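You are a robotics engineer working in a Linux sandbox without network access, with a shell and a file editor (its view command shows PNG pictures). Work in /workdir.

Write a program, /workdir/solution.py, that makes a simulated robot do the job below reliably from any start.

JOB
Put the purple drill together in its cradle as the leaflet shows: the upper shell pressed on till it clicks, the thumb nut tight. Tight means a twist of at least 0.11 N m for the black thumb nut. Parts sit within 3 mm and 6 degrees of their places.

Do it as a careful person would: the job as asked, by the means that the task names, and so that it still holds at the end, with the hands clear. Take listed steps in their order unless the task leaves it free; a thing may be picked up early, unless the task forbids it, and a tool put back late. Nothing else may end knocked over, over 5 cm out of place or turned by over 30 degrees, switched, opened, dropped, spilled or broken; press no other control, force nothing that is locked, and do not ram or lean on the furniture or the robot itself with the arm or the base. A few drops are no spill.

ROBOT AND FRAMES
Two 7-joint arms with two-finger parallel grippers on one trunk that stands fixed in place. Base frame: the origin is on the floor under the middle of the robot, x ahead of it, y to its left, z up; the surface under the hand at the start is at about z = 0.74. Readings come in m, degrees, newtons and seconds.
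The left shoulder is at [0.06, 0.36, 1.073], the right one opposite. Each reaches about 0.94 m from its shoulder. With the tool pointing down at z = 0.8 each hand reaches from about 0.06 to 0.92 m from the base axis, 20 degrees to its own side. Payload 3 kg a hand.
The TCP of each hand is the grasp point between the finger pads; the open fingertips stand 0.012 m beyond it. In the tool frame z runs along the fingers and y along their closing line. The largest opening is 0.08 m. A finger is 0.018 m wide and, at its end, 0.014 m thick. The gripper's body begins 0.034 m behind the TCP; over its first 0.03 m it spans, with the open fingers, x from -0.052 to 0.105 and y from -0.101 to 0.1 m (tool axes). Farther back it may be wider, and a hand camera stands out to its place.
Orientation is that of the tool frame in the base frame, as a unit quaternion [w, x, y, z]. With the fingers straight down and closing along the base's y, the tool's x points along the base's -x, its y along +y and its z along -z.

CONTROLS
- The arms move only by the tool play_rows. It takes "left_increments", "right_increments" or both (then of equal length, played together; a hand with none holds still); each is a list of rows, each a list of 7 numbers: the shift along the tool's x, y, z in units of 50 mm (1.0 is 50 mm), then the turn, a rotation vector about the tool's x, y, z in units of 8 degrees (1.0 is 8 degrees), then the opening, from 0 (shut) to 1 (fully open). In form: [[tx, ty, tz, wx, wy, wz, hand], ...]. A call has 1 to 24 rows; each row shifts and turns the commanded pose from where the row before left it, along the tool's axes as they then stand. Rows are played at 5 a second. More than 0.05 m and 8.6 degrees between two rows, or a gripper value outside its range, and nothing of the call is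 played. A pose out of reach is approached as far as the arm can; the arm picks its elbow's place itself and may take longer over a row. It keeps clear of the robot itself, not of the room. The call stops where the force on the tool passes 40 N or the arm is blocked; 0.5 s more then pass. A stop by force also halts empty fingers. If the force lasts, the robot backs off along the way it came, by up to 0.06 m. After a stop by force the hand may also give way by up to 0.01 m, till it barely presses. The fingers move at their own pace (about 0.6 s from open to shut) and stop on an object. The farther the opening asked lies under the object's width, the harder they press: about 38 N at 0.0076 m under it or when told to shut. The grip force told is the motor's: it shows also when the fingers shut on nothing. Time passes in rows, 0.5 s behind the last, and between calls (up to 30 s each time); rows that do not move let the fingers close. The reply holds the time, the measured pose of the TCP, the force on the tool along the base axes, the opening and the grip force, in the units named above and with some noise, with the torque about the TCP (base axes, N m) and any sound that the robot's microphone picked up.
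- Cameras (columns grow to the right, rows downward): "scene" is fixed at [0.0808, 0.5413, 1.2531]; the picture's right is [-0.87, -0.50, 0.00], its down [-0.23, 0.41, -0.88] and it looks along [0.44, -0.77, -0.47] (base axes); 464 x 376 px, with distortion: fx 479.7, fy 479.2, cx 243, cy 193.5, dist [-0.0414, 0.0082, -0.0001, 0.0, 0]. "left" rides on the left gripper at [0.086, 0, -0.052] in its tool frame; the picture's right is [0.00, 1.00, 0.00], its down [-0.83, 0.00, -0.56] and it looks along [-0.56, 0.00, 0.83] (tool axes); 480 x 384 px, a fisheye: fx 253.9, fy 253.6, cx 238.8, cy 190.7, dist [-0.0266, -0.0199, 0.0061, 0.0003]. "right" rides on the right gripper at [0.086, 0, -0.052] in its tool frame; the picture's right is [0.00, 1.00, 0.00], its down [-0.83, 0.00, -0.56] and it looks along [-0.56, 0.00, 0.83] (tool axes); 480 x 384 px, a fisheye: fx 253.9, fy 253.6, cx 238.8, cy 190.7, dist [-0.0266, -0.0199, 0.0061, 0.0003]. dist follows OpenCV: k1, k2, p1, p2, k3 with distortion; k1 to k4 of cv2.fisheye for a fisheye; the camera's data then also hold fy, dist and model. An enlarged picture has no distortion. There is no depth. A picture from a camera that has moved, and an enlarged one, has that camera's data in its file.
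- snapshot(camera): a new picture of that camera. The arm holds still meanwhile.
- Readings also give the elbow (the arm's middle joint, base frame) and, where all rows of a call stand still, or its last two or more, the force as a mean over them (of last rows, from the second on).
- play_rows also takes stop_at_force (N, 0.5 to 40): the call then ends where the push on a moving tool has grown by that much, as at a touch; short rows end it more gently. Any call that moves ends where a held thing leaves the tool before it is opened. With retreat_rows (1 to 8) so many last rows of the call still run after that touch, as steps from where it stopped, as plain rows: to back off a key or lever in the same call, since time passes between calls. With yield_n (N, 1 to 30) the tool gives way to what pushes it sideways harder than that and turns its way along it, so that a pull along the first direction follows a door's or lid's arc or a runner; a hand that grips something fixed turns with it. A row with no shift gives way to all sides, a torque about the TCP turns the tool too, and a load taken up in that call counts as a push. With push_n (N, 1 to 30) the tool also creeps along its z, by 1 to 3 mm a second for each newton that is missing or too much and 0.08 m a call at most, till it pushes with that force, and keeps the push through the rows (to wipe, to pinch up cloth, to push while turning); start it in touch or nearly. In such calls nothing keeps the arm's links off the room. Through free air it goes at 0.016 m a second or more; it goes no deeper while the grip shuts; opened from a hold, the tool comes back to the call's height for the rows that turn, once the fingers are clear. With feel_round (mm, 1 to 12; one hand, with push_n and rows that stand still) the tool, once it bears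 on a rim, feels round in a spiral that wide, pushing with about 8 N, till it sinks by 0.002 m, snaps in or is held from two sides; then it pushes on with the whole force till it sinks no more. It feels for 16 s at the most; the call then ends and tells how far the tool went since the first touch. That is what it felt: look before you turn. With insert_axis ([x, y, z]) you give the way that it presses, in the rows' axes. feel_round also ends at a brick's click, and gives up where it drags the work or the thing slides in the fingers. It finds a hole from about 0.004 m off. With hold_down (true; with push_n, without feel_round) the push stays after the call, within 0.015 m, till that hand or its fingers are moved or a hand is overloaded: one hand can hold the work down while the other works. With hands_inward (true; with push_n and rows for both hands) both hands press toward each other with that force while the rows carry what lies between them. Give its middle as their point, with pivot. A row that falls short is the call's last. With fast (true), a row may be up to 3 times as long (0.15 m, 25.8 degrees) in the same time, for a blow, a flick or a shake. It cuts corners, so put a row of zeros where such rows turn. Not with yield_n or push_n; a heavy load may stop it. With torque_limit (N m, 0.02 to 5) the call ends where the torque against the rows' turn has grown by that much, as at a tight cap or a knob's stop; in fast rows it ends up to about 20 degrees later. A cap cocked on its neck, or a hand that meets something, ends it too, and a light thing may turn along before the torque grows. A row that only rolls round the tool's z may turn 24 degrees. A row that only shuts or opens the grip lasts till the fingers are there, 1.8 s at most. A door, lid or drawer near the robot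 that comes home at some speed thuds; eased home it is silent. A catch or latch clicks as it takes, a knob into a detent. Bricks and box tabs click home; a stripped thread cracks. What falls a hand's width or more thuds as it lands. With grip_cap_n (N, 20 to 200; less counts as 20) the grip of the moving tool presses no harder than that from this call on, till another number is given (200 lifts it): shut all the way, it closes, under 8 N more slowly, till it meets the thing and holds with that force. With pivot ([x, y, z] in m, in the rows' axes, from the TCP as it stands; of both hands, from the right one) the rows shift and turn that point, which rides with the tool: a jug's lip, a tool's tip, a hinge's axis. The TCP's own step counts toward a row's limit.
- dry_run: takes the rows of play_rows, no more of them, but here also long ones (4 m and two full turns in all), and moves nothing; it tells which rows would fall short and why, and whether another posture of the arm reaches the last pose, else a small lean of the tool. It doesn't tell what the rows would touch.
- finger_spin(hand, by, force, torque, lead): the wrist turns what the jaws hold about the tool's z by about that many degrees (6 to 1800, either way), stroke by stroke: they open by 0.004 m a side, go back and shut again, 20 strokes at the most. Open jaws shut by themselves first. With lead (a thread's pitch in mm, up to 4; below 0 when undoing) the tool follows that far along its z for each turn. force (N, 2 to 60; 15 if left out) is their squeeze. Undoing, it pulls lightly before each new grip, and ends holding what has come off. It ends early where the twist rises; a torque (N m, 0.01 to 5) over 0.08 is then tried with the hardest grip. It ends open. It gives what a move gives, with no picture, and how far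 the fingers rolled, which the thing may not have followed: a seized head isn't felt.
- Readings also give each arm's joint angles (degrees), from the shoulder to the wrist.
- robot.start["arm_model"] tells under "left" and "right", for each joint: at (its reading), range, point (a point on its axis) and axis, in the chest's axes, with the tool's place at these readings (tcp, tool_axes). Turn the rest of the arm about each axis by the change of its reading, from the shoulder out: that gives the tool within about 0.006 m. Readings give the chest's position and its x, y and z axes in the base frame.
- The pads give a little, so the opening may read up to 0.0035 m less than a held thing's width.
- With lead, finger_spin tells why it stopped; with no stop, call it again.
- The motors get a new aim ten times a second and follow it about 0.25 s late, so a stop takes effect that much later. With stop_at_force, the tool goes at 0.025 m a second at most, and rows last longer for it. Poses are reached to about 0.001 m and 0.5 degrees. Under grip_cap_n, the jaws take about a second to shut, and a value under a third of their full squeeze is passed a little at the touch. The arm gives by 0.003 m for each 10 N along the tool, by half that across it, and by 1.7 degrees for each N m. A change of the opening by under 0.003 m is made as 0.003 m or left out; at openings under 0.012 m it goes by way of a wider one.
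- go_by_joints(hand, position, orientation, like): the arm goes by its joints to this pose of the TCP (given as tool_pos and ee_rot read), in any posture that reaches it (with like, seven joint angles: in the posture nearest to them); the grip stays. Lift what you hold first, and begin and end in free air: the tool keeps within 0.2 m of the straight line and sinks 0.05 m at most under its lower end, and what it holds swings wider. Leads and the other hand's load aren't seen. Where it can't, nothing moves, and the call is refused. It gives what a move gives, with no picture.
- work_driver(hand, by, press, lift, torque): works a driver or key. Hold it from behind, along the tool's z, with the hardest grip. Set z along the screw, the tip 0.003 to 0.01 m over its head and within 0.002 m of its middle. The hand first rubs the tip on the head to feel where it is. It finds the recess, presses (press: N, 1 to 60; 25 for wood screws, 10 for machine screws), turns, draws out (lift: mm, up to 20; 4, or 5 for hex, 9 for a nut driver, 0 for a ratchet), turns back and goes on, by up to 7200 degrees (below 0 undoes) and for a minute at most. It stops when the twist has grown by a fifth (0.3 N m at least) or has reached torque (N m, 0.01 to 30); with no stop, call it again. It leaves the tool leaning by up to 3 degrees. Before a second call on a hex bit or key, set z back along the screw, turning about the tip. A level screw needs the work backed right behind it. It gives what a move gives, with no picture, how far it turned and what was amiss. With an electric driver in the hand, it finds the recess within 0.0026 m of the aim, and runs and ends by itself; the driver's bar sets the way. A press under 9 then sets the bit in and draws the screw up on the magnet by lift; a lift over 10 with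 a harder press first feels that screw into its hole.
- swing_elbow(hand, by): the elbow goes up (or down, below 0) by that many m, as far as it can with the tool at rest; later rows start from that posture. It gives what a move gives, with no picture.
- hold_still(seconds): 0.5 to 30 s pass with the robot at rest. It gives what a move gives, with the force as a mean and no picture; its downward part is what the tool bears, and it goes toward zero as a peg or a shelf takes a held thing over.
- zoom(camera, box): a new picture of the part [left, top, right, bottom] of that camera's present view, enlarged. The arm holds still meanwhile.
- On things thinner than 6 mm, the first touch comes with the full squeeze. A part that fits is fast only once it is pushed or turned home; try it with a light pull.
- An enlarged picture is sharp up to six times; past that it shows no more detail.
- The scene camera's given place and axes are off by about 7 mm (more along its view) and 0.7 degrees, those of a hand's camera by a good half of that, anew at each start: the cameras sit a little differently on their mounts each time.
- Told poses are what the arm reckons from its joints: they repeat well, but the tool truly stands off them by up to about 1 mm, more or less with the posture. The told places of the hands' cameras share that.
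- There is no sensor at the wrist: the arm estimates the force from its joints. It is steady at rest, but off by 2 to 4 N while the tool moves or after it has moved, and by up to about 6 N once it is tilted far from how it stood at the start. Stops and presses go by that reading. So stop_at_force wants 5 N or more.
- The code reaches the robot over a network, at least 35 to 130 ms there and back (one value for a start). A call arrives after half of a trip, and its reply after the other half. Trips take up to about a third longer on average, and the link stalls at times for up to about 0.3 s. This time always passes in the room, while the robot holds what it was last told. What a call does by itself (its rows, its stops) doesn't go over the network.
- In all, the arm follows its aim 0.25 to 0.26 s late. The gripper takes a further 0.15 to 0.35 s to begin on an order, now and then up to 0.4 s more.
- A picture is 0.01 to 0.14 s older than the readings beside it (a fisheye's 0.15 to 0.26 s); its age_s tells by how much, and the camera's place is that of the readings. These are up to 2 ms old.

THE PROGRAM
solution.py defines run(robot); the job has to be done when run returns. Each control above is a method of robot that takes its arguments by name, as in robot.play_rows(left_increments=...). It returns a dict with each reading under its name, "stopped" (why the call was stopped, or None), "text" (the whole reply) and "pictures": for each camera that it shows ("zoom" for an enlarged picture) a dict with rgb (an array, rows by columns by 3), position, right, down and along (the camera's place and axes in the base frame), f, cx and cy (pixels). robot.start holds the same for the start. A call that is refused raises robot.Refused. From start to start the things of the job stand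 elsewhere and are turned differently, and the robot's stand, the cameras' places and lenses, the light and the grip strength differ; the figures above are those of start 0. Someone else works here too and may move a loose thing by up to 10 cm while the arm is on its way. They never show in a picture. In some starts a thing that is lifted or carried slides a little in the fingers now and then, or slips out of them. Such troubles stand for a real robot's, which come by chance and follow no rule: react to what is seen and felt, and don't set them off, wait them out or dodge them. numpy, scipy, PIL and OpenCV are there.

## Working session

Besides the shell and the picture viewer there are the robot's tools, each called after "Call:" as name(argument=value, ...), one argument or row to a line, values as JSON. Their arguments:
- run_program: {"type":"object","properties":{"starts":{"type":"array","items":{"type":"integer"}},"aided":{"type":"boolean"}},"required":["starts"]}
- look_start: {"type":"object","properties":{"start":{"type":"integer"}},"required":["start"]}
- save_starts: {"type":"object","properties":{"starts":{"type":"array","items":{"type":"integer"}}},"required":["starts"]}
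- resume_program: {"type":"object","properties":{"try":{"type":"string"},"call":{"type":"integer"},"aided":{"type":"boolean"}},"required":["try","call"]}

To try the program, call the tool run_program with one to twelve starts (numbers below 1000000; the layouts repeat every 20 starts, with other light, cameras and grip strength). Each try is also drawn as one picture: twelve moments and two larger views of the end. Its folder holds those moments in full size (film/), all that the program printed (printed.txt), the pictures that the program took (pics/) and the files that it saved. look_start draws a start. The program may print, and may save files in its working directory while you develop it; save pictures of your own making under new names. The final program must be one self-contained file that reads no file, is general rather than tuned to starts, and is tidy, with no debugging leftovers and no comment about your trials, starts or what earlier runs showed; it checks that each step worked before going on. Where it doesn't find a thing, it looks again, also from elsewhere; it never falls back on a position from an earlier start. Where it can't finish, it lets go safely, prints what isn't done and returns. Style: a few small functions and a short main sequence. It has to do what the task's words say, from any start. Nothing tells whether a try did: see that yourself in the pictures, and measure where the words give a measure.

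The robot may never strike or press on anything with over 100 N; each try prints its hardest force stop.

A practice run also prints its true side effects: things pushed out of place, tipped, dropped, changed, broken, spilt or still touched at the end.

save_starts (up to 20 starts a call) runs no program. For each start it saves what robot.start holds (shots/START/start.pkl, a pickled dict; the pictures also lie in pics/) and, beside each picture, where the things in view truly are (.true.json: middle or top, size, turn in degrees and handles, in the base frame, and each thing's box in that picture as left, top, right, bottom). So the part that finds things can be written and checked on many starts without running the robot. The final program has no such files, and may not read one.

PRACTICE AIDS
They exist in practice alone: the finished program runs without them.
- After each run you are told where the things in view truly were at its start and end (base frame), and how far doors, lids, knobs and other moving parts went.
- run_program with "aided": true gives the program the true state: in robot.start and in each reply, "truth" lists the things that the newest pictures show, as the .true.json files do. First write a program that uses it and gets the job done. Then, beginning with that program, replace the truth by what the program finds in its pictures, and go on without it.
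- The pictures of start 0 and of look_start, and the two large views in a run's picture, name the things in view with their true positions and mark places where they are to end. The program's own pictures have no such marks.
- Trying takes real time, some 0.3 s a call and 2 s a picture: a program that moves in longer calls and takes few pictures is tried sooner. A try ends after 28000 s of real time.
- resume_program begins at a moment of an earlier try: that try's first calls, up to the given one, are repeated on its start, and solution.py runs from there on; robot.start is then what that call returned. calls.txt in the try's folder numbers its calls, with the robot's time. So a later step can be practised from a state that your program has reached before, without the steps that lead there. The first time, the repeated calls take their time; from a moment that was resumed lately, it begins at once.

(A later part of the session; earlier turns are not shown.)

```bash
cd /workdir && ls && wc -l src/*.py && cat src/a_geometry.py src/b_models.py
```

```text
base.py
dev.py
ex1.py
lg
m1.py
m2.py
m3.py
m4.py
m5.py
m6.py
mk
mkdata.py
mont.py
off.py
opt.py
orb.py
pics
runs
shots
sm
solution.py
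src
src_bak1
start0
sub.py
t1.py
t10.py
t11.py
t12.py
t13.py
t14.py
t2.py
t3.py
t4.py
t5.py
t6.py
t7.py
t8.py
t9.py
tmp
  211 src/a_geometry.py
  138 src/b_models.py
  270 src/c_vision.py
  156 src/d_arm.py
  315 src/e_bench.py
  237 src/f_job.py
  136 src/z_dev.py
 1463 total
"""Put the purple drill together in its cradle.

Lengths are in mm and angles in degrees. A pose is a 4 x 4 matrix in the base frame.
Every part has a small 3-D model. It is found by its colours, measured by fitting the
model's edges to enlarged hand-camera pictures, and measured again in the fingers.
"""
from dataclasses import dataclass, replace
from functools import cache
from itertools import product

import cv2
import numpy as np
from numpy.linalg import inv, norm
from scipy.linalg import block_diag
from scipy.ndimage import maximum_filter
from scipy.optimize import least_squares
from scipy.spatial import ConvexHull, KDTree
from scipy.spatial.transform import Rotation


class Trouble(Exception):
    """The job cannot go on."""


class Mishap(Exception):
    """A step went wrong and may be tried again."""


# ---------------------------------------------------------------- geometry

def frame(x=0, y=0, z=0, rx=0, ry=0, rz=0):
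    """The pose with this shift and this rotation vector."""
    pose = np.eye(4)
    pose[:3, :3] = cv2.Rodrigues(np.radians([rx, ry, rz], dtype=float))[0]
    pose[:3, 3] = x, y, z
    return pose


def unframe(pose):
    return np.r_[pose[:3, 3], Rotation.from_matrix(pose[:3, :3]).as_rotvec(degrees=True)]


def moved(pose, points):
    return points @ pose[:3, :3].T + pose[:3, 3]


def raised(pose, height):
    return frame(z=height) @ pose


def apart(a, b):
    """Distance and angle between two poses."""
    step = unframe(inv(a) @ b)
    return norm(step[:3]), norm(step[3:])


def box(x0, x1, y0, y1, z0, z1):
    return np.array(list(product((x0, x1), (y0, y1), (z0, z1))), float)


def ring(x, y, z, radius, start=0, end=360):
    a = np.radians(np.linspace(start, end, round((end - start) / 9) + 1))
    return np.c_[x + radius * np.cos(a), y + radius * np.sin(a), np.full(len(a), z)]


def rod(x0, x1, radius, end_radius=None):
    """A cylinder or cone along x."""
    return np.vstack([ring(0, 0, x0, radius), ring(0, 0, x1, end_radius or radius)])[:, [2, 0, 1]]


def post(x, y, radius, z0, z1):
    return np.vstack([ring(x, y, z0, radius), ring(x, y, z1, radius)])


def prism(corners, z0, z1):
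    return np.array([(x, y, z) for x, y in corners for z in (z0, z1)], float)


def slab(x0, x1, y0, y1, z0, z1, radius):
    """A box with round upright corners."""
    return np.vstack([post(x, y, radius, z0, z1)
                      for x in (x0 + radius, x1 - radius) for y in (y0 + radius, y1 - radius)])


def line(z, *corners):
    return np.array([(x, y, z) for x, y in corners], float)


def rectangle(x0, x1, y0, y1, z):
    return line(z, (x0, y0), (x1, y0), (x1, y1), (x0, y1), (x0, y0))


def skin(solid, step=3):
    """Points all over the surface of a convex solid."""
    points = []
    for a, b, c in solid[ConvexHull(solid).simplices]:
        n = int(max(norm(a - b), norm(b - c), norm(c - a)) / step) + 1
        i, j = np.triu_indices(n + 1)
        points.append(a + np.outer(j / n, b - a) + np.outer(i / n, c - b))
    points = np.vstack(points)
    return points[np.unique(np.round(points / (0.5 * step)), axis=0, return_index=True)[1]]


class Solid:
    """A coloured convex body: its corners, its faces (outward normal and offset) and a ball around it."""

    def __init__(self, colour, corners, faces=None):
        self.colour, self.corners = colour, corners
        self.faces = np.unique(ConvexHull(corners).equations.round(5), axis=0) if faces is None else faces
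        self.centre = corners.mean(0)
        self.radius = norm(corners - self.centre, axis=1).max()

    def at(self, pose):
        return Solid(self.colour, moved(pose, self.corners), self.faces @ inv(pose))


def hidden(points, eye, solids):
    """Which points lie behind one of these solids, seen from eye."""
    covered = np.zeros(len(points), bool)
    rays = (points - eye) / norm(points - eye, axis=1, keepdims=True)
    for solid in solids:
        way = solid.centre - eye
        near = np.flatnonzero(way @ way - (rays @ way) ** 2 < solid.radius ** 2)
        normals, offsets = solid.faces[:, :3], solid.faces[:, 3] + 0.05
        here, there = points[near] @ normals.T + offsets, normals @ eye + offsets
        cut = here / (here - there + 1e-12)
        enter = np.where((here > 0) & (there < 0), cut, 0).max(1)
        leave = np.where((here < 0) & (there > 0), cut, 1).min(1)
        covered[near] |= (enter < leave) & ~((here > 0) & (there > 0)).any(1)
    return covered


def hull_edges(solid):
    """Each edge of a convex solid with the normals of the two faces that meet there."""
    hull = ConvexHull(solid)
    normals = hull.equations[:, :3]
    for face, k in product(range(len(normals)), range(3)):
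        other = hull.neighbors[face, k]
        if other > face and normals[face] @ normals[other] < 0.9999:
            yield *solid[np.delete(hull.simplices[face], k)], normals[face], normals[other]


class Shape:
    """Coloured convex solids. Those in `crisp` show their edges, rounded by a radius; so do the lines in `marks`."""

    def __init__(self, crisp=(), soft=(), marks=()):
        self.solids = [Solid(*solid[:2]) for solid in (*soft, *crisp)]
        self.colours = sorted({solid.colour for solid in self.solids})
        self.corners = np.vstack([solid.corners for solid in self.solids])
        self.length = np.ptp(self.corners, axis=0).max()
        self.skin = np.vstack([skin(solid.corners) for solid in self.solids])
        up = np.array([0, 0, 1.])
        edges = [(*edge, edge[2] @ edge[3] < 0.9, radius) for _, solid, radius in crisp for edge in hull_edges(solid)]
        edges += [(a, b, up, up, True, 0) for mark in marks for a, b in zip(mark, mark[1:])]
        samples = []
        for a, b, *rest in edges:
            length = norm(b - a)
            margin, n = (max(1, rest[-1]) / length if length > 6 else 0), max(1, int(length / 1.2))
            samples += [(a + (b - a) * (margin + (1 - 2 * margin) * (i + 0.5) / n), (b - a) / length, *rest)
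                        for i in range(n)]
        self.points, self.tangents, self.one, self.other, self.sharp, self.radii = map(np.array, zip(*samples))

    def edges_from(self, eye):
        """The edge points that can be seen from eye, and their directions."""
        one, other = (((eye - self.points) * normal).sum(1) > 0 for normal in (self.one, self.other))
        shown = np.flatnonzero((one != other) | (one & self.sharp))
        shown = shown[~hidden(self.points[shown], eye, self.solids)]
        points, tangents, out = self.points[shown], self.tangents[shown], (self.one + self.other)[shown]
        across = np.cross(tangents, points - eye)
        bulge = np.where((one != other)[shown, None], across * (across * out).sum(1, keepdims=True), out)
        inward = 2 * out / (out ** 2).sum(1, keepdims=True)
        return points + self.radii[shown, None] * (bulge / norm(bulge, axis=1, keepdims=True) - inward), tangents

    def at(self, pose):
        return [solid.at(pose) for solid in self.solids]

    def bottom(self, pose):
        return moved(pose, self.corners)[:, 2].min()


def extents(pose, boxes):
    """The least and the greatest x, y, z of each box (x0, x1, y0, y1, z0, z1 about pose)."""
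    middle = moved(pose, (boxes[:, 1::2] + boxes[:, ::2]) / 2)
    half = (boxes[:, 1::2] - boxes[:, ::2]) / 2 @ np.abs(pose[:3, :3]).T
    return middle - half, middle + half


def within(points, low, high):
    for axis in 2, 0, 1:
        points = points[(points[:, axis] > low[axis]) & (points[:, axis] < high[axis])]
    return points


def clearance(pose, boxes, points, most=12.5):
    """The least distance from the boxes about pose to the points; below 0 inside."""
    lows, highs = extents(pose, boxes)
    points = within(points, lows.min(0) - most, highs.max(0) + most)
    for limits, low, high in zip(boxes, lows, highs):
        near = (within(points, low - most, high + most) - pose[:3, 3]) @ pose[:3, :3]
        if len(near):
            outside = np.maximum(limits[::2] - near, near - limits[1::2])
            most = min(most, (norm(np.maximum(outside, 0), axis=1) + np.minimum(outside.max(1), 0)).min())
        if most < 0:
            break
    return most


def tops(points, step=2):
    """The highest of these points in each little square."""
    points = points[np.argsort(-points[:, 2])]
    return points[np.unique(np.floor(points[:, :2] / step) @ [1e4, 1], return_index=True)[1]]

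# ---------------------------------------------------------------- the drill
# The lower shell's frame lies in its top face, x toward the chuck and y toward the head.

SHELL_HEIGHT = 39
STUD = (-46, -78.5)
THREAD = 6
HEAD = slab(-69, 69, 40.5, 98.5, 0, 1, 6)[:, :2]
FOOT = slab(-62, 47, -98.5, -58.5, 0, 1, 6)[:, :2]
NECK = [(-30, 41), (20, 41), (20, 3), (9, -11), (-30, 18)]
HANDLE = [(-30, 18), (10, -5), (2.5, -59), (-44, -59)]

LOWER_SHELL = Shape(
    crisp=[('grey', post(*STUD, 2.45, 0, 48.5), 0)],
    soft=[('wood', slab(-88.5, 88, 21, 118, -38, -9, 28)), ('wood', box(70, 112, 30, 109, -38, -9)),
          ('wood', slab(-81, 66.5, -118, -39, -38, -9, 24)),
          ('wood', prism([(-49, 22), (39, 22), (39, -5), (25, -40), (-59, -40)], -38, -9)),
          *[('purple', prism(outline, -9, 0)) for outline in (HEAD, FOOT, NECK, HANDLE)]],
    marks=[line(0, (4.6, 63), (4.6, 50.9), (-60.6, 50.9), (-60.6, 88.1), (4.6, 88.1), (4.6, 76)),
           line(0, (7.9, 63), (7.9, 46.9), (61.6, 46.9), (61.6, 57)),
           line(0, (7.9, 76), (7.9, 92.1), (61.6, 92.1), (61.6, 82)),
           rectangle(-11.6, 13.6, 34.4, 44.6, 0), rectangle(-29.6, -6.4, -53.1, -11.9, 0),
           line(0, (9.6, 31.1), (-19.6, 31.1), (-19.6, -2.1), (9.6, -2.1), (9.6, 6)),
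           line(0, (-26, -92.1), (-31.6, -92.1), (-31.6, -70.9), (7.6, -70.9), (7.6, -92.1), (2, -92.1)),
           line(0, (39.6, -68.9), (22.4, -68.9), (22.4, -88.1), (39.6, -88.1)),
           line(0, (-54, 98.5), (62, 98.5)), line(0, (-69, 56), (-69, 84)),
           line(0, (69, 46), (69, 57)), line(0, (69, 82), (69, 92)),
           line(0, (30, 40.5), (62, 40.5)), line(0, (-54, 40.5), (-38, 40.5)),
           line(0, (12, -58.5), (40, -58.5)), line(0, (-62, -92), (-62, -65)),
           line(0, (-54, -98.5), (-27, -98.5)), line(0, (3, -98.5), (40, -98.5)),
           line(0, (47, -72), (47, -64)), line(0, (47, -93), (47, -85))])

GEARBOX = Shape(crisp=[
    ('grey', box(-68.5, -62.5, -22, -5.4, -22, 22), 0.5), ('grey', box(-68.5, -62.5, 5.4, 22, -22, 22), 0.5),
    ('grey', box(-62.5, -56.5, -22, 22, -22, 22), 0.5), ('grey', rod(-56.5, -16.2, 22), 0.6),
    ('grey', rod(-30.4, -26.3, 22.2), 0), ('grey', rod(-16.2, -6.4, 11), 0), ('black', rod(-6.4, 15.7, 21.3), 0),
    ('black', rod(19.6, 51.6, 19.2), 0), ('grey', np.vstack([rod(51.6, 60, 19, 17.4), rod(60, 68.6, 17.4, 11.5)]), 0)])

MOTOR = Shape(crisp=[
    ('black', rod(-35.8, -31.2, 16.1), 0.5), ('grey', rod(-31.2, 24, 18), 0.9), ('grey', rod(-15, 11.1, 18.3), 0),
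    ('black', box(24, 28, -18, 18, -18, 18), 1), ('yellow', rod(28, 35.1, 3.9), 0)],
    marks=[rectangle(-27.9, -20.9, -4, 4, 18.1)])

TRIGGER = Shape(crisp=[('black', box(-14, 14, -16, 16, -12, 12), 1.1), ('red', box(13, 38.6, -8.2, 13.1, -6.4, 6.4), 1.4)],
                soft=[('grey', box(-10, 10, -11, 11, 11.8, 11.9))], marks=[rectangle(-10, 10, -11, 11, 12.2)])

SLIDER_BARS = [('red', box(-7, 7, -4.45, 4.45, -27, 27), 1.9), ('red', box(-12, 12, -4.5, 4.5, -5, 5), 1.1)]
STAND_BLOCK = ('wood', slab(-25, 25, -20, 20, -29, -5, 4), 0)
SLIDER, STAND, SLIDER_IN_STAND = Shape(SLIDER_BARS), Shape([STAND_BLOCK]), Shape([STAND_BLOCK, *SLIDER_BARS])

BOARD = Shape(crisp=[('green', box(-11, 11, -20, 20, -11, 3), 0.7),
                     *[('grey', box(-10, 10, 4.5 * k - 1, 4.5 * k + 1, 2.8, 11), 0) for k in range(-4, 5)]])

LIGHT = Shape(crisp=[('grey', box(-8, 8, -9, 9, -10, 10), 0.8), ('yellow', box(7, 18, -5, 5, -4.8, 4.8), 1.7)])

CONTACTS = Shape(crisp=[('blue', box(-19, 19, -10, 10, -11, 11), 1),
                        *[('yellow', box(x - 0.9, x + 0.9, -25, -10, -5, 5), 0) for x in (-10, 10)]])

UPPER_SHELL = Shape(
    crisp=[('purple', post(-27, -78.5, 2.2, 20.2, 27.4), 0)],
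    soft=[('purple', np.vstack([prism(outline, 0, top - 8), prism(0.86 * (outline - np.mean(outline, 0))
                                                                  + np.mean(outline, 0), top - 1, top)]))
          for outline, top in ((HEAD, 26), (FOOT, 20), (np.array(NECK), 20), (np.array(HANDLE), 20))],
    marks=[rectangle(0.2, 46, 65.1, 78.9, 26.15), ring(*STUD, 20.4, 2.95),
           np.array([(-6.6, 34.4, 23.3), (8.6, 34.4, 23.3), (8.6, 44.6, 25.6), (-6.6, 44.6, 25.6), (-6.6, 34.4, 23.3)]),
           np.vstack([ring(-8.4, -4.3, 20.2, 8.35, -16, 164), ring(-20.4, -46.4, 20.2, 8.35, 164, 344),
                      ring(-8.4, -4.3, 20.2, 8.35, -16, -7)[:1]]),
           *[rectangle(x - 51.3, x - 48.9, y - 3.6, y + 3.6, 26.1) for x in range(0, 25, 6) for y in (61.8, 78)]])

HOLDER = Shape(crisp=[('orange', slab(-32, 32, -9, 9, -6, 6, 5), 0)],
               marks=[ring(-23, 0, 6, 3.2), ring(-4, 0, 6, 3.2), line(6, (20.4, -2.8), (4, -2.8), (4, 2.8), (20.4, 2.8))])

NUT = Shape(crisp=[('black', post(0, 0, 10.95, -3.6, 9), 0), ('black', post(0, 0, 5.5, -9, -3.6), 0)],
            marks=[ring(0, 0, 9, 3.65)])


@dataclass
class Grip:
    """The fingers close along the part's y, turned by yaw, and reach past point by one of the depths.

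    If need be they may stand to the side by up to slide. On a round grip they may roll about point.
    """
    point: tuple
    yaw: float
    width: float
    depths: tuple
    cost: float = 0
    slide: float = 0
    round: bool = False


@dataclass(eq=False)
class Part:
    """A part, its seat in the lower shell's frame, and where it is now.

    It goes into its seat from the height entry, and may be let go up to drop above it.
    It looks the same after each of its turns.
    """
    name: str
    shape: Shape
    seat: tuple
    entry: float
    drop: float
    grips: list
    turns: tuple = (0,)
    pose: np.ndarray = None
    seated: bool = False


def drill_parts():
    """The parts in the leaflet's order."""
    return [
        Part('gearbox', GEARBOX, (77, 69.5, 0), 22, 14,
             [Grip((4.5, 0, 0), 0, 43, (6, 4), 0, round=True), Grip((31, 0, 0), 0, 38, (6, 4), 12, round=True),
              Grip((-42, 0, 0), 0, 44, (6, 4), 16, round=True)]),
        Part('motor', MOTOR, (-24, 69.5, 0), 26, 17,
             [Grip((-2, 0, 0), 0, 36.2, (5.5, 4), 0, 14, round=True), Grip((-0.4, 0, 10), 90, 71, (18,), 30)]),
        Part('trigger switch', TRIGGER, (-5, 14.5, 0), 12, 5,
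             [Grip((0, 0, 12), 0, 32, (10.5, 8), 0, 12), Grip((26, 2.5, 6), 0, 21.3, (10,), 20),
              Grip((12.5, 2.5, 12), 90, 53, (17,), 20, 8)]),
        Part('direction slider', SLIDER, (1, 39.5, 0), 27, 4,
             [Grip((0, y, 27), 90, 14, (13, 10), 0) for y in (-3, 3)]
             + [Grip((x, 0, 27), 0, 9.2, (7,), 15) for x in (-3, 3)], (0, 180)),
        Part('speed board', BOARD, (-18, -32.5, 0), 11, 4,
             [Grip((0, 0, 11), 90, 20, (7,), 0, 16), Grip((0, 0, 11), 0, 40, (17, 14), 10, 12)], (0, 180)),
        Part('work light', LIGHT, (31, -78.5, 0), 10, 4,
             [Grip((0, 0, 9.8), 0, 18.2, (8.5,), 0, 11), Grip((5, 0, 9.8), 90, 26, (15, 12), 15, 9)]),
        Part('contact block', CONTACTS, (-12, -81.5, 0), 11, 4,
             [Grip((0, 0, 10.7), 0, 20.2, (5,), 0, 18), Grip((0, 0, 10.7), 90, 38, (17, 12), 10, 12)]),
        Part('upper shell', UPPER_SHELL, (0, 0, 0), 49, 0,
             [Grip((-14.5, -20, 20), 81, 44, (17,)), Grip((-17.5, -38, 20), 81, 45, (17,), 8),
              Grip((28, -78.5, 20), 0, 40, (17,), 30), Grip((-48, 69.5, 20), 0, 58, (17,), 30),
              Grip((42, 69.5, 20), 0, 58, (17,), 30)]),
        Part('bit holder', HOLDER, (-23, -78.5, 27.1), 28, 3,
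             [Grip((x, 0, 6), 0, 18, (10, 7), abs(x - 6) / 3, 8) for x in (6, 20, -12)]
             + [Grip((0, 0, 6), 90, 64, (10,), 15, 6)]),
        Part('thumb nut', NUT, (*STUD, 42.8), 15.5, 7,
             [Grip((0, 0, 9), yaw, 22, (10,), 0, 4) for yaw in range(0, 180, 15)], tuple(range(0, 360, 15)))]
```

```bash
cd /workdir && cat src/c_vision.py src/d_arm.py
```

```text
# ---------------------------------------------------------------- pictures

# Each colour is a stretch in log(red / green), log(blue / green), counted from the mat's colour.
COLOURS = {'mat': ((0, 0), (0.02, 0.01), 0.05), 'green': ((-0.15, -0.13), (-0.9, -0.5), 0.08),
           'grey': ((0.19, 0.16), (0.13, 0.1), 0.05), 'black': ((0.2, 0.14), (0.13, 0.07), 0.05),
           'red': ((0.62, 0.1), (1.35, -0.1), 0.14), 'blue': ((-0.02, 0.42), (-0.5, 0.6), 0.11),
           'yellow': ((0.18, -0.17), (0.35, -1.5), 0.11), 'orange': ((0.36, -0.15), (0.75, -0.8), 0.11),
           'purple': ((0.28, 0.33), (0.45, 0.6), 0.06), 'wood': ((0.33, -0.14), (0.6, -0.27), 0.08)}
CELL = 2
ON_TABLE = (4, 4, 0.2, 0.1, 0.1, 5)
IN_HAND = (3, 0.5, 3, 1, 6, 1)


def camera_pose(picture):
    axes = np.array([picture[key] for key in ('right', 'down', 'along')]).T
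    return frame(*1000 * np.array(picture['position']), *Rotation.from_matrix(axes).as_rotvec(degrees=True))


def sample(image, pixels):
    pixels = pixels.astype(np.float32)
    return cv2.remap(image, pixels[..., 0], pixels[..., 1], cv2.INTER_LINEAR, borderMode=cv2.BORDER_REPLICATE)


class View:
    """An enlarged picture of a hand camera."""

    def __init__(self, arm, picture):
        self.arm, self.told = arm, camera_pose(picture)
        self.f, self.middle = picture['f'], np.array([picture['cx'], picture['cy']])
        self.image = cv2.GaussianBlur(picture['rgb'].astype(np.float32), (0, 0), 0.7)
        self.size = np.array(self.image.shape[1::-1])
        self.tool = self.told @ inv(arm.mount)
        level = np.log(self.image[::6, ::6] + 8).reshape(-1, 3)
        self.mat = np.median(level, axis=0) if arm.mat is None else arm.mat
        alike = np.ptp(level - self.mat, axis=1) < 0.08
        if alike.mean() > 0.1:
            self.mat = arm.mat = np.median(level[alike], axis=0)
        self.fingers = arm.blinds(self.tool)

    @property
    def pose(self):
        return self.told @ self.arm.camera_error

    def pixels(self, points):
        seen = moved(inv(self.pose), points)
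        return seen[..., :2] / np.maximum(seen[..., 2:], 1) * self.f + self.middle

    def inside(self, pixels, margin=4):
        return ((pixels > margin) & (pixels < self.size - margin)).all(-1)


def find_edges(image, pixels, normals, width):
    """How far along its normal each pixel lies from the likeliest edge, and how clear that edge is."""
    steps = np.arange(-np.ceil(3 * width) - 2, np.ceil(3 * width) + 2.1, 0.5)
    across = pixels[:, None] + steps[:, None] * normals[:, None]
    profile = sum(sample(image, across + k * normals[:, None, ::-1] * [1, -1]) for k in (-1.5, 0, 1.5)) / 3
    slope = norm(profile[:, 3:] - profile[:, :-3], axis=2)
    before, peak, after, steps = slope[:, :-2], slope[:, 1:-1], slope[:, 2:], steps[1:-4] + 0.75
    merit = ((peak >= after) & (peak > before)) * peak ** 2 / (peak ** 2 + 300) * np.exp(-0.5 * (steps / width) ** 2)
    best = np.arange(len(pixels)), merit.argmax(1)
    bend = np.minimum(before[best] - 2 * peak[best] + after[best], -1e-6)
    return steps[best[1]] + np.clip(0.25 * (before[best] - after[best]) / bend, -0.5, 0.5), merit[best]


def edges_in(view, shape, pose, others):
    """The shape's edge points that this view shows, and their directions."""
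    eye = view.pose[:3, 3]
    points, tangents = shape.edges_from(moved(inv(pose), eye))
    placed = moved(pose, points)
    shown = view.inside(view.pixels(placed)) & ~hidden(placed, eye, [*others, *view.fingers])
    return points[shown], tangents[shown]


def edge_equations(view, points, tangents, pose, width):
    """What the edges in a view say about a small move of the shape, and of the camera."""
    pixels = view.pixels(moved(pose, points))
    normals = (view.pixels(moved(pose, points + 0.1 * tangents)) - pixels)[:, ::-1] * [1, -1]
    normals /= norm(normals, axis=1, keepdims=True) + 1e-12
    to_camera = inv(view.pose) @ pose
    seen = moved(to_camera, points)
    scale = view.f / seen[:, 2:]
    offsets, merit = find_edges(view.image, pixels, normals, max(1.0, width * np.median(scale)))
    pull = scale * np.c_[normals, -(normals * seen[:, :2]).sum(1) / seen[:, 2]]
    own = pull @ to_camera[:3, :3]
    rows = np.c_[own, np.radians(np.cross(points, own)), -pull, -np.radians(np.cross(seen, pull))]
    return rows, offsets, merit


def fit(shape, pose, views, slack, others=(), width=2.0, calibrate=False, axes=None):
    """The pose at which the shape's edges lie on those in the views, and how well they do (0 to 1).

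    slack says how far the given pose may be off along and about the axes (the base's, if none are given),
    width how far to look for an edge. With calibrate, the camera's place on the hand is corrected too.
    """
    turn = (pose if axes is None else inv(axes) @ pose)[:3, :3]
    prior = block_diag(turn, turn, np.eye(6)) / np.r_[slack, [4, 4, 4, 0.5, 0.5, 0.5] if calibrate else [1e-6] * 6][:, None]
    total = np.zeros(12)
    for widths in np.geomspace(width, 0.4, 6), (0.3, 0.25, 0.25):
        edges = [(view, *edges_in(view, shape, pose, others)) for view in views]
        edges = [shown for shown in edges if len(shown[1]) > 15]
        if not edges:
            return pose, 0.0
        for width in widths:
            rows, offsets, merit = map(np.concatenate, zip(*(edge_equations(*e, pose, width) for e in edges)))
            trust = np.sqrt(merit) / 3
            step = np.linalg.lstsq(np.r_[rows * trust[:, None], prior],
                                   np.r_[offsets * trust, -prior @ total], rcond=None)[0]
            total += step
            pose = pose @ frame(*step[:6])
            if calibrate:
                views[0].arm.camera_error = views[0].arm.camera_error @ frame(*step[6:])
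    return pose, merit.sum() / (len(merit) + 5)


def likeliest(shape, poses, view, others, step, count=6):
    """The first of the poses, and those at which the shape's edges meet most edges in the view."""
    points, tangents = edges_in(view, shape, poses[0], others)
    if len(points) < 15:
        return poses[:1]
    points, tangents = (values[::len(points) // 200 + 1] for values in (points, tangents))
    scale = step * view.f / norm(moved(inv(view.pose) @ poses[0], points), axis=1).mean()
    smooth = cv2.GaussianBlur(view.image, (0, 0), 0.25 * scale)
    pixels, ahead = (view.pixels(np.array([moved(pose, points + k * tangents) for pose in poses])) for k in (0, 0.1))
    normals = (ahead - pixels)[..., ::-1] * [1, -1]
    normals *= 0.4 * scale / (norm(normals, axis=2, keepdims=True) + 1e-12)
    contrast = norm(sample(smooth, pixels + normals) - sample(smooth, pixels - normals), axis=2)
    scores, found = (contrast / (contrast + 30)).mean(1), [0]
    for _ in range(count):
        scores[np.abs(pixels - pixels[found[-1]]).max((1, 2)) < 1.5 * scale] = 0
        found.append(scores.argmax())
    return [poses[k] for k in found]


def best_fit(shape, poses, view, slack, others=(), step=1, axes=None):
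    """The best fit from any of the poses, which lie about step apart; the first of them is the expected one."""
    fits = [fit(shape, start, [view], slack, others, 0.8 * step, axes=axes)
            for start in likeliest(shape, poses, view, others, step)]
    return max(fits, key=lambda found: found[1] + 0.02 * (found is fits[0]))


def colour_maps(image, mat):
    """For each colour, how well each pixel matches it (0 to 1)."""
    level = np.log(image + 8) - mat
    tint, light = level[..., ::2] - level[..., 1:2], level.mean(-1)
    maps = {}
    for name, (a, b, spread) in COLOURS.items():
        a, way = np.float32(a), np.float32(np.subtract(b, a))
        off = tint - a - np.clip((tint - a) @ way / (way @ way), 0, 1)[..., None] * way
        maps[name] = np.exp(-0.5 * (off ** 2).sum(-1) / (spread * np.clip(0.5 - light, 1, 2)) ** 2)
    maps['mat'] *= np.clip(3 * light + 3.7, 0, 1)
    maps['grey'] *= np.clip(1.5 * light + 1, 0.2, 1)
    maps['black'] *= np.clip(0.7 - 2 * light, 0.1, 1)
    maps['grey'] = np.maximum(maps['grey'], (image.min(-1) > 215) & (image.max(-1) > 245))
    maps['green'] = np.max([maps['green'], 0.5 * maps['grey'], 0.5 * maps['black']], axis=0)
    return maps


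class Chart:
    """The colours of a view, laid out on a level grid a little over the table."""

    def __init__(self, view, table):
        self.view, self.eye, self.height = view, view.pose[:3, 3], table + 12
        rays = np.c_[(box(0, view.size[0], 0, view.size[1], 0, 0)[:, :2] - view.middle) / view.f, np.ones(8)]
        rays = rays @ view.pose[:3, :3].T
        rim = self.eye[:2] + rays[:, :2] / np.maximum(-rays[:, 2:], 0.3) * (self.eye[2] - self.height)
        self.origin = rim.min(0)
        self.size = tuple(np.int32(np.ptp(rim, axis=0) / CELL)[::-1])
        pixels = view.pixels(self.places(np.dstack(np.indices(self.size)[::-1])))
        self.seen = view.inside(pixels, 1) & ~self.cover(view.fingers)
        self.colours = colour_maps(sample(view.image, pixels), view.mat)

    def places(self, cells):
        return np.insert(self.origin + CELL * cells, 2, self.height, axis=-1)

    def cells(self, points):
        stretch = (self.eye[2] - self.height) / np.maximum(self.eye[2] - points[..., 2:], 5)
        return (self.eye[:2] + (points - self.eye)[..., :2] * stretch - self.origin) / CELL

    def cover(self, solids):
        """Where these solids stand in the view."""
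        canvas = np.zeros(self.size, np.uint8)
        for solid in solids:
            cv2.fillConvexPoly(canvas, cv2.convexHull(np.int32(self.cells(solid.corners).round())), 1)
        return canvas > 0

    def stencil(self, shape, pose):
        """Where each colour of the shape would show, and the mat around it; also the corner cell of that."""
        solids = sorted(shape.at(pose), key=lambda solid: -norm(solid.centre - self.eye))
        cells = self.cells(moved(pose, shape.corners))
        corner = np.int32(cells.min(0)) - 4
        canvas = np.zeros(np.int32(cells.max(0) - corner + 6)[::-1], np.uint8)
        for solid in solids:
            cv2.fillConvexPoly(canvas, cv2.convexHull(np.int32((self.cells(solid.corners) - corner).round())),
                               1 + shape.colours.index(solid.colour))
        masks = {colour: canvas == k for k, colour in enumerate(shape.colours, 1) if (canvas == k).any()}
        masks['mat'] = (cv2.dilate(canvas, np.ones((5, 5))) > 0) & (canvas == 0)
        return masks, corner

    def evidence(self, shape, others):
        """The colour maps for this shape, undecided where other things hide the view."""
        open_view = self.seen & ~self.cover(others)
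        maps = {colour: np.where(open_view, self.colours[colour], 0.25) for colour in shape.colours}
        maps['mat'] = np.where(open_view, self.colours['mat'], 0.6)
        return {colour: np.float32(image) for colour, image in maps.items()}

    def match(self, shape, pose, maps, reach):
        """How well the colours fit, for each shift of the pose by up to reach cells."""
        masks, corner = self.stencil(shape, pose)
        size = np.add(masks['mat'].shape[::-1], 2 * reach)
        total = weights = 0
        for colour, mask in masks.items():
            patch = cv2.warpAffine(maps[colour], np.c_[np.eye(2), reach - corner], tuple(size),
                                   flags=cv2.INTER_NEAREST, borderValue=0.6 if colour == 'mat' else 0.25)
            weight = np.sqrt(mask.sum())
            total += weight * np.log(0.1 + cv2.matchTemplate(patch, np.float32(mask / mask.sum()), cv2.TM_CCORR))
            weights += weight
        return np.exp(total / weights) - 0.1

    def candidates(self, shape, rest, maps):
        """The likeliest poses of the shape, going by its colours, when it lies as rest does."""
        if any((maps[colour] > 0.4).sum() < 3 for colour in shape.colours if colour not in ('grey', 'yellow')):
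            return
        middle, reach = self.origin + CELL * np.array(self.size[::-1]) / 2, max(self.size) // 2
        rough = np.max([self.match(shape, frame(*middle, rz=yaw) @ rest, maps, reach)
                        for yaw in range(0, 360, 20)], axis=0)
        for _ in range(3):
            _, best, _, cell = cv2.minMaxLoc(rough)
            if best < 0.38:
                return
            cv2.circle(rough, cell, int(0.5 * shape.length / CELL), 0, -1)
            spot, found = middle + CELL * (np.array(cell) - reach), []
            for yaw in range(0, 360, 8):
                _, merit, _, shift = cv2.minMaxLoc(self.match(shape, frame(*spot, rz=yaw) @ rest, maps, 9))
                found.append((merit, frame(*spot + CELL * (np.array(shift) - 9), rz=yaw) @ rest))
            merits = np.array([merit for merit, _ in found])
            peaks = (merits == maximum_filter(merits, 5, mode='wrap')) & (merits > max(0.45, 0.85 * merits.max()))
            yield from (found[k][1] for k in np.argsort(-merits * peaks)[:4] if peaks[k])


def search(shape, rests, charts, others, guesses=(), slack=ON_TABLE):
    """The matches for the shape in these charts, the best first: each a merit (0 to 1) and a pose."""
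    matches = []
    for chart in charts:
        maps = chart.evidence(shape, others)
        for pose in [*guesses, *(pose for rest in rests for pose in chart.candidates(shape, rest, maps))]:
            pose, edges = fit(shape, pose, [chart.view], slack, others, width=2.5)
            matches.append((edges * chart.match(shape, pose, maps, 1).max(), pose))
    return sorted((match for match in matches if match[0] > 0.2), key=lambda match: -match[0])


def clutter(charts, known, table, behind):
    """Points on what stands on the mat besides the known solids. Paper beyond x = behind is a leaning leaflet."""
    grid = np.dstack([*np.mgrid[200:1100:5, -800:700:5], np.full((180, 300), table + 12)]).astype(float)
    seen, busy, paper = np.zeros((3, 180, 300))
    for chart in charts:
        bare = np.maximum(chart.colours['mat'], chart.colours['green'] > 0.55) > 0.1
        bare |= cv2.dilate(np.uint8(chart.cover(known)), np.ones((11, 11))) > 0
        layers = np.float32(np.dstack([chart.seen, ~bare, chart.colours['grey']]) * chart.seen[..., None])
        layers = sample(np.pad(layers, ((1, 1), (1, 1), (0, 0))), chart.cells(grid) + 1)
        seen, busy, paper = seen + layers[..., 0], busy + layers[..., 1], paper + layers[..., 2]
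    busy = cv2.morphologyEx(np.uint8((seen > 0.9) & (busy > 0.8 * seen)), cv2.MORPH_OPEN, np.ones((3, 3))) > 0
    paper = (busy & (cv2.blur(busy * paper / (seen + 1e-9), (21, 9)) > 0.27) & (grid[..., 0] > behind))
    depth = 5 * np.cumsum(np.cumsum(paper, axis=0) > 0, axis=0)
    busy |= (depth > 0) & (depth < 200)
    grid[..., 2] = table + np.where(depth > 0, np.minimum(1.95 * depth, 270), 72)
    walls = grid[busy & (cv2.erode(np.uint8(busy), np.ones((3, 3))) == 0)]
    points = np.vstack([grid[::2, ::2][busy[::2, ::2]], *(walls - [0, 0, drop] for drop in range(0, 270, 20))])
    return points[points[:, 2] > table]

# ---------------------------------------------------------------- arms

DOWN = frame(ry=180)


def tool_pose(position, yaw, lean=(0, 0)):
    """The tool pointing down, turned by yaw, then leant about the base's x and y."""
    return frame(*position, *lean) @ frame(rz=yaw) @ DOWN


def lean_of(pose):
    axis = np.cross([0, 0, -1], pose[:3, 2])[:2]
    return axis / (norm(axis) + 1e-12) * np.degrees(np.arccos(np.clip(-pose[2, 2], -1, 1)))


def hand_boxes(opening):
    """The hand as boxes in the tool frame: x0, x1, y0, y1, z0, z1."""
    finger = np.array([(-9, 9, 0, 14.5, -8, 12), (-10, 10, 8, 21, -13, -5), (-11, 11, 8, 27, -34, -13)])
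    finger = finger + np.array([0, 0, 1, 1, 0, 0]) * opening / 2
    body = [(-24, 24, -104, 104, -64, -34), (-33, 33, -104, 104, -100, -52), (-53, -29, -18, 18, -72, -38),
            (66, 106, -17, 17, -75, -34), (25, 80, -8, 8, -100, -55), (-75, 75, -105, 105, -140, -100),
            (-60, 60, -60, 60, -300, -140)]
    return np.vstack([finger, finger[:, [0, 1, 3, 2, 4, 5]] * [1, 1, -1, -1, 1, 1], body])


class Arm:
    """One arm with its gripper and its camera."""

    def __init__(self, robot, side):
        self.robot, self.side = robot, side
        self.sign = 1 if side == 'left' else -1
        start = robot.start
        self.shoulder = 1000 * np.add(start['chest position'], start['arm_model'][side]['point'][0])
        self.note(start)
        self.aim, self.grip = self.pose, 80
        self.lens = start['pictures'][side]
        self.mounts = [inv(self.pose) @ camera_pose(self.lens)]
        self.camera_error = np.eye(4)
        self.mat = self.shell = self.load = self.held = self.seemed = None

    def note(self, reply):
        w, x, y, z = reply[self.side + '_ee_rot']
        self.pose = frame(*1000 * np.array(reply[self.side + '_tool_pos']),
                          *Rotation.from_quat([x, y, z, w]).as_rotvec(degrees=True))
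        self.opening = 1000 * reply[self.side + '_opening']
        self.reply = reply
        return reply

    @property
    def mount(self):
        """Where the robot says that the camera sits on the tool."""
        return frame(*np.median([unframe(mount) for mount in self.mounts], axis=0))

    def blinds(self, pose):
        """The parts of the hand that stand in its camera's view."""
        return [Solid('black', box(*limits)).at(pose) for limits in hand_boxes(self.opening)[:7]]

    def stretch(self, pose):
        """The distance from the shoulder to the wrist."""
        joint = moved(pose, np.array([0, 0, -207])) - self.shoulder
        along = joint @ pose[:3, 2]
        return np.hypot(along, np.sqrt(joint @ joint - along ** 2) - 88)

    def spare_reach(self, pose):
        return min(719 - self.stretch(pose), self.stretch(pose) - 230)

    def wrist_yaw(self, pose):
        """The tool's yaw, unwound as the wrist holds it, and how far that is from the wrist's middle."""
        out = pose[:3, 3] - self.shoulder
        middle = np.degrees(np.arctan2(out[1], out[0])) - 45 * self.sign
        yaw = unframe(frame(0, 0, 0, *-lean_of(pose)) @ pose @ DOWN)[5]
        off = (yaw - middle + 180) % 360 - 180
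        return middle + off, abs(off)

    def reaches(self, pose):
        return self.spare_reach(pose) > 8 and self.wrist_yaw(pose)[1] < 157

    def drawn_in(self, pose, spare=25):
        """The pose, brought nearer to the shoulder if it is too far out, or away if it is too near."""
        way = (self.shoulder - pose[:3, 3])[:2] * np.sign(self.stretch(pose) - 470)
        for _ in range(200):
            if self.spare_reach(pose) >= spare:
                break
            pose = frame(*2 * way / norm(way)) @ pose
        return pose

    def line(self, start, goal, step):
        """Evenly spaced poses from start to goal that keep the wrist within its range."""
        a, b = (np.r_[pose[:3, 3], self.wrist_yaw(pose)[0], lean_of(pose)] for pose in (start, goal))
        n = int(max(norm(b[:3] - a[:3]) / step, (abs(b[3] - a[3]) + norm(b[4:] - a[4:])) / 7.5)) + 1
        return [tool_pose(v[:3], v[3], v[4:]) for v in np.linspace(a, b, n + 1)[1:]]

    def play(self, poses, **options):
        """Lead the tool through the poses. Returns why it was stopped, or None."""
        rows = []
        for pose in poses:
            rows.append([*map(float, unframe(inv(self.aim) @ pose) / [50, 50, 50, 8, 8, 8]), self.grip / 80])
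            self.aim = pose
        for i in range(0, len(rows), 24):
            reply = self.note(self.robot.play_rows(**{self.side + '_increments': rows[i:i + 24]}, **options))
            if reply['stopped']:
                self.aim = self.pose
                return reply['stopped']
        slack = unframe(inv(self.aim) @ self.pose)
        self.aim = self.aim @ frame(*slack * (0.3 if np.abs(slack).max() < 4 else 1))
        return None

    def move(self, goal, step=40, **options):
        return self.play(self.line(self.aim, goal, step), **options)

    def go(self, stops):
        """Move through free air by way of these poses."""
        stopped = self.play([self.drawn_in(pose, 5)
                             for a, b in zip([self.aim, *stops], stops) for pose in self.line(a, b, 32)])
        if stopped:
            raise Mishap(f'the {self.side} arm was stopped: {stopped}')

    def settle(self, goal, points, within=0.25):
        """Repeat a move until these points, which ride with the tool, are level with their goal."""
        for _ in range(12):
            self.go([goal])
            if np.abs(moved(self.pose, points) - moved(goal, points))[:, :2].max() < within:
                return

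    def raise_elbow(self):
        """Keep the elbow up. Returns False if the shoulder has wound itself the wrong way round."""
        self.note(self.robot.swing_elbow(hand=self.side, by=0.3))
        angles = self.reply[self.side + '_joint angles']
        return abs(angles[2]) < 75

        self.grip = float(np.clip(opening, 0, 80))
        self.play([self.aim])

    def rest(self, seconds=0.5):
        return self.note(self.robot.hold_still(seconds=seconds))

    def look(self, points, margin=8):
        """An enlarged picture of the place where these points are."""
        self.rest()
        lens, (height, width) = self.lens, self.lens['rgb'].shape[:2]
        camera = self.pose @ self.mount @ self.camera_error
        behind = hidden(points, camera[:3, 3], self.blinds(self.pose)[-1:])
        seen = moved(inv(camera), points if behind.all() else points[~behind])
        side = norm(seen[:, :2], axis=1, keepdims=True) + 1e-9
        angle = np.minimum(np.arctan2(side, seen[:, 2:]), 1)
        angle *= np.polyval([*lens['dist'][::-1], 1], angle ** 2)
        pixels = seen[:, :2] / side * angle * lens['f'] + [lens['cx'], lens['cy']]
        middle = np.clip((pixels.min(0) + pixels.max(0)) / 2, 30, [width - 30, height - 30])
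        half = np.maximum(np.ptp(pixels, axis=0) / 2 + margin, 30)
        corners = np.clip([middle - half, middle + half], 0, [width, height])
        picture = self.robot.zoom(camera=self.side, box=[int(v) for v in corners.ravel()])['pictures']['zoom']
        if self.shell is None:
            self.mounts.append(inv(self.pose) @ camera_pose(picture))
        return View(self, picture)
```

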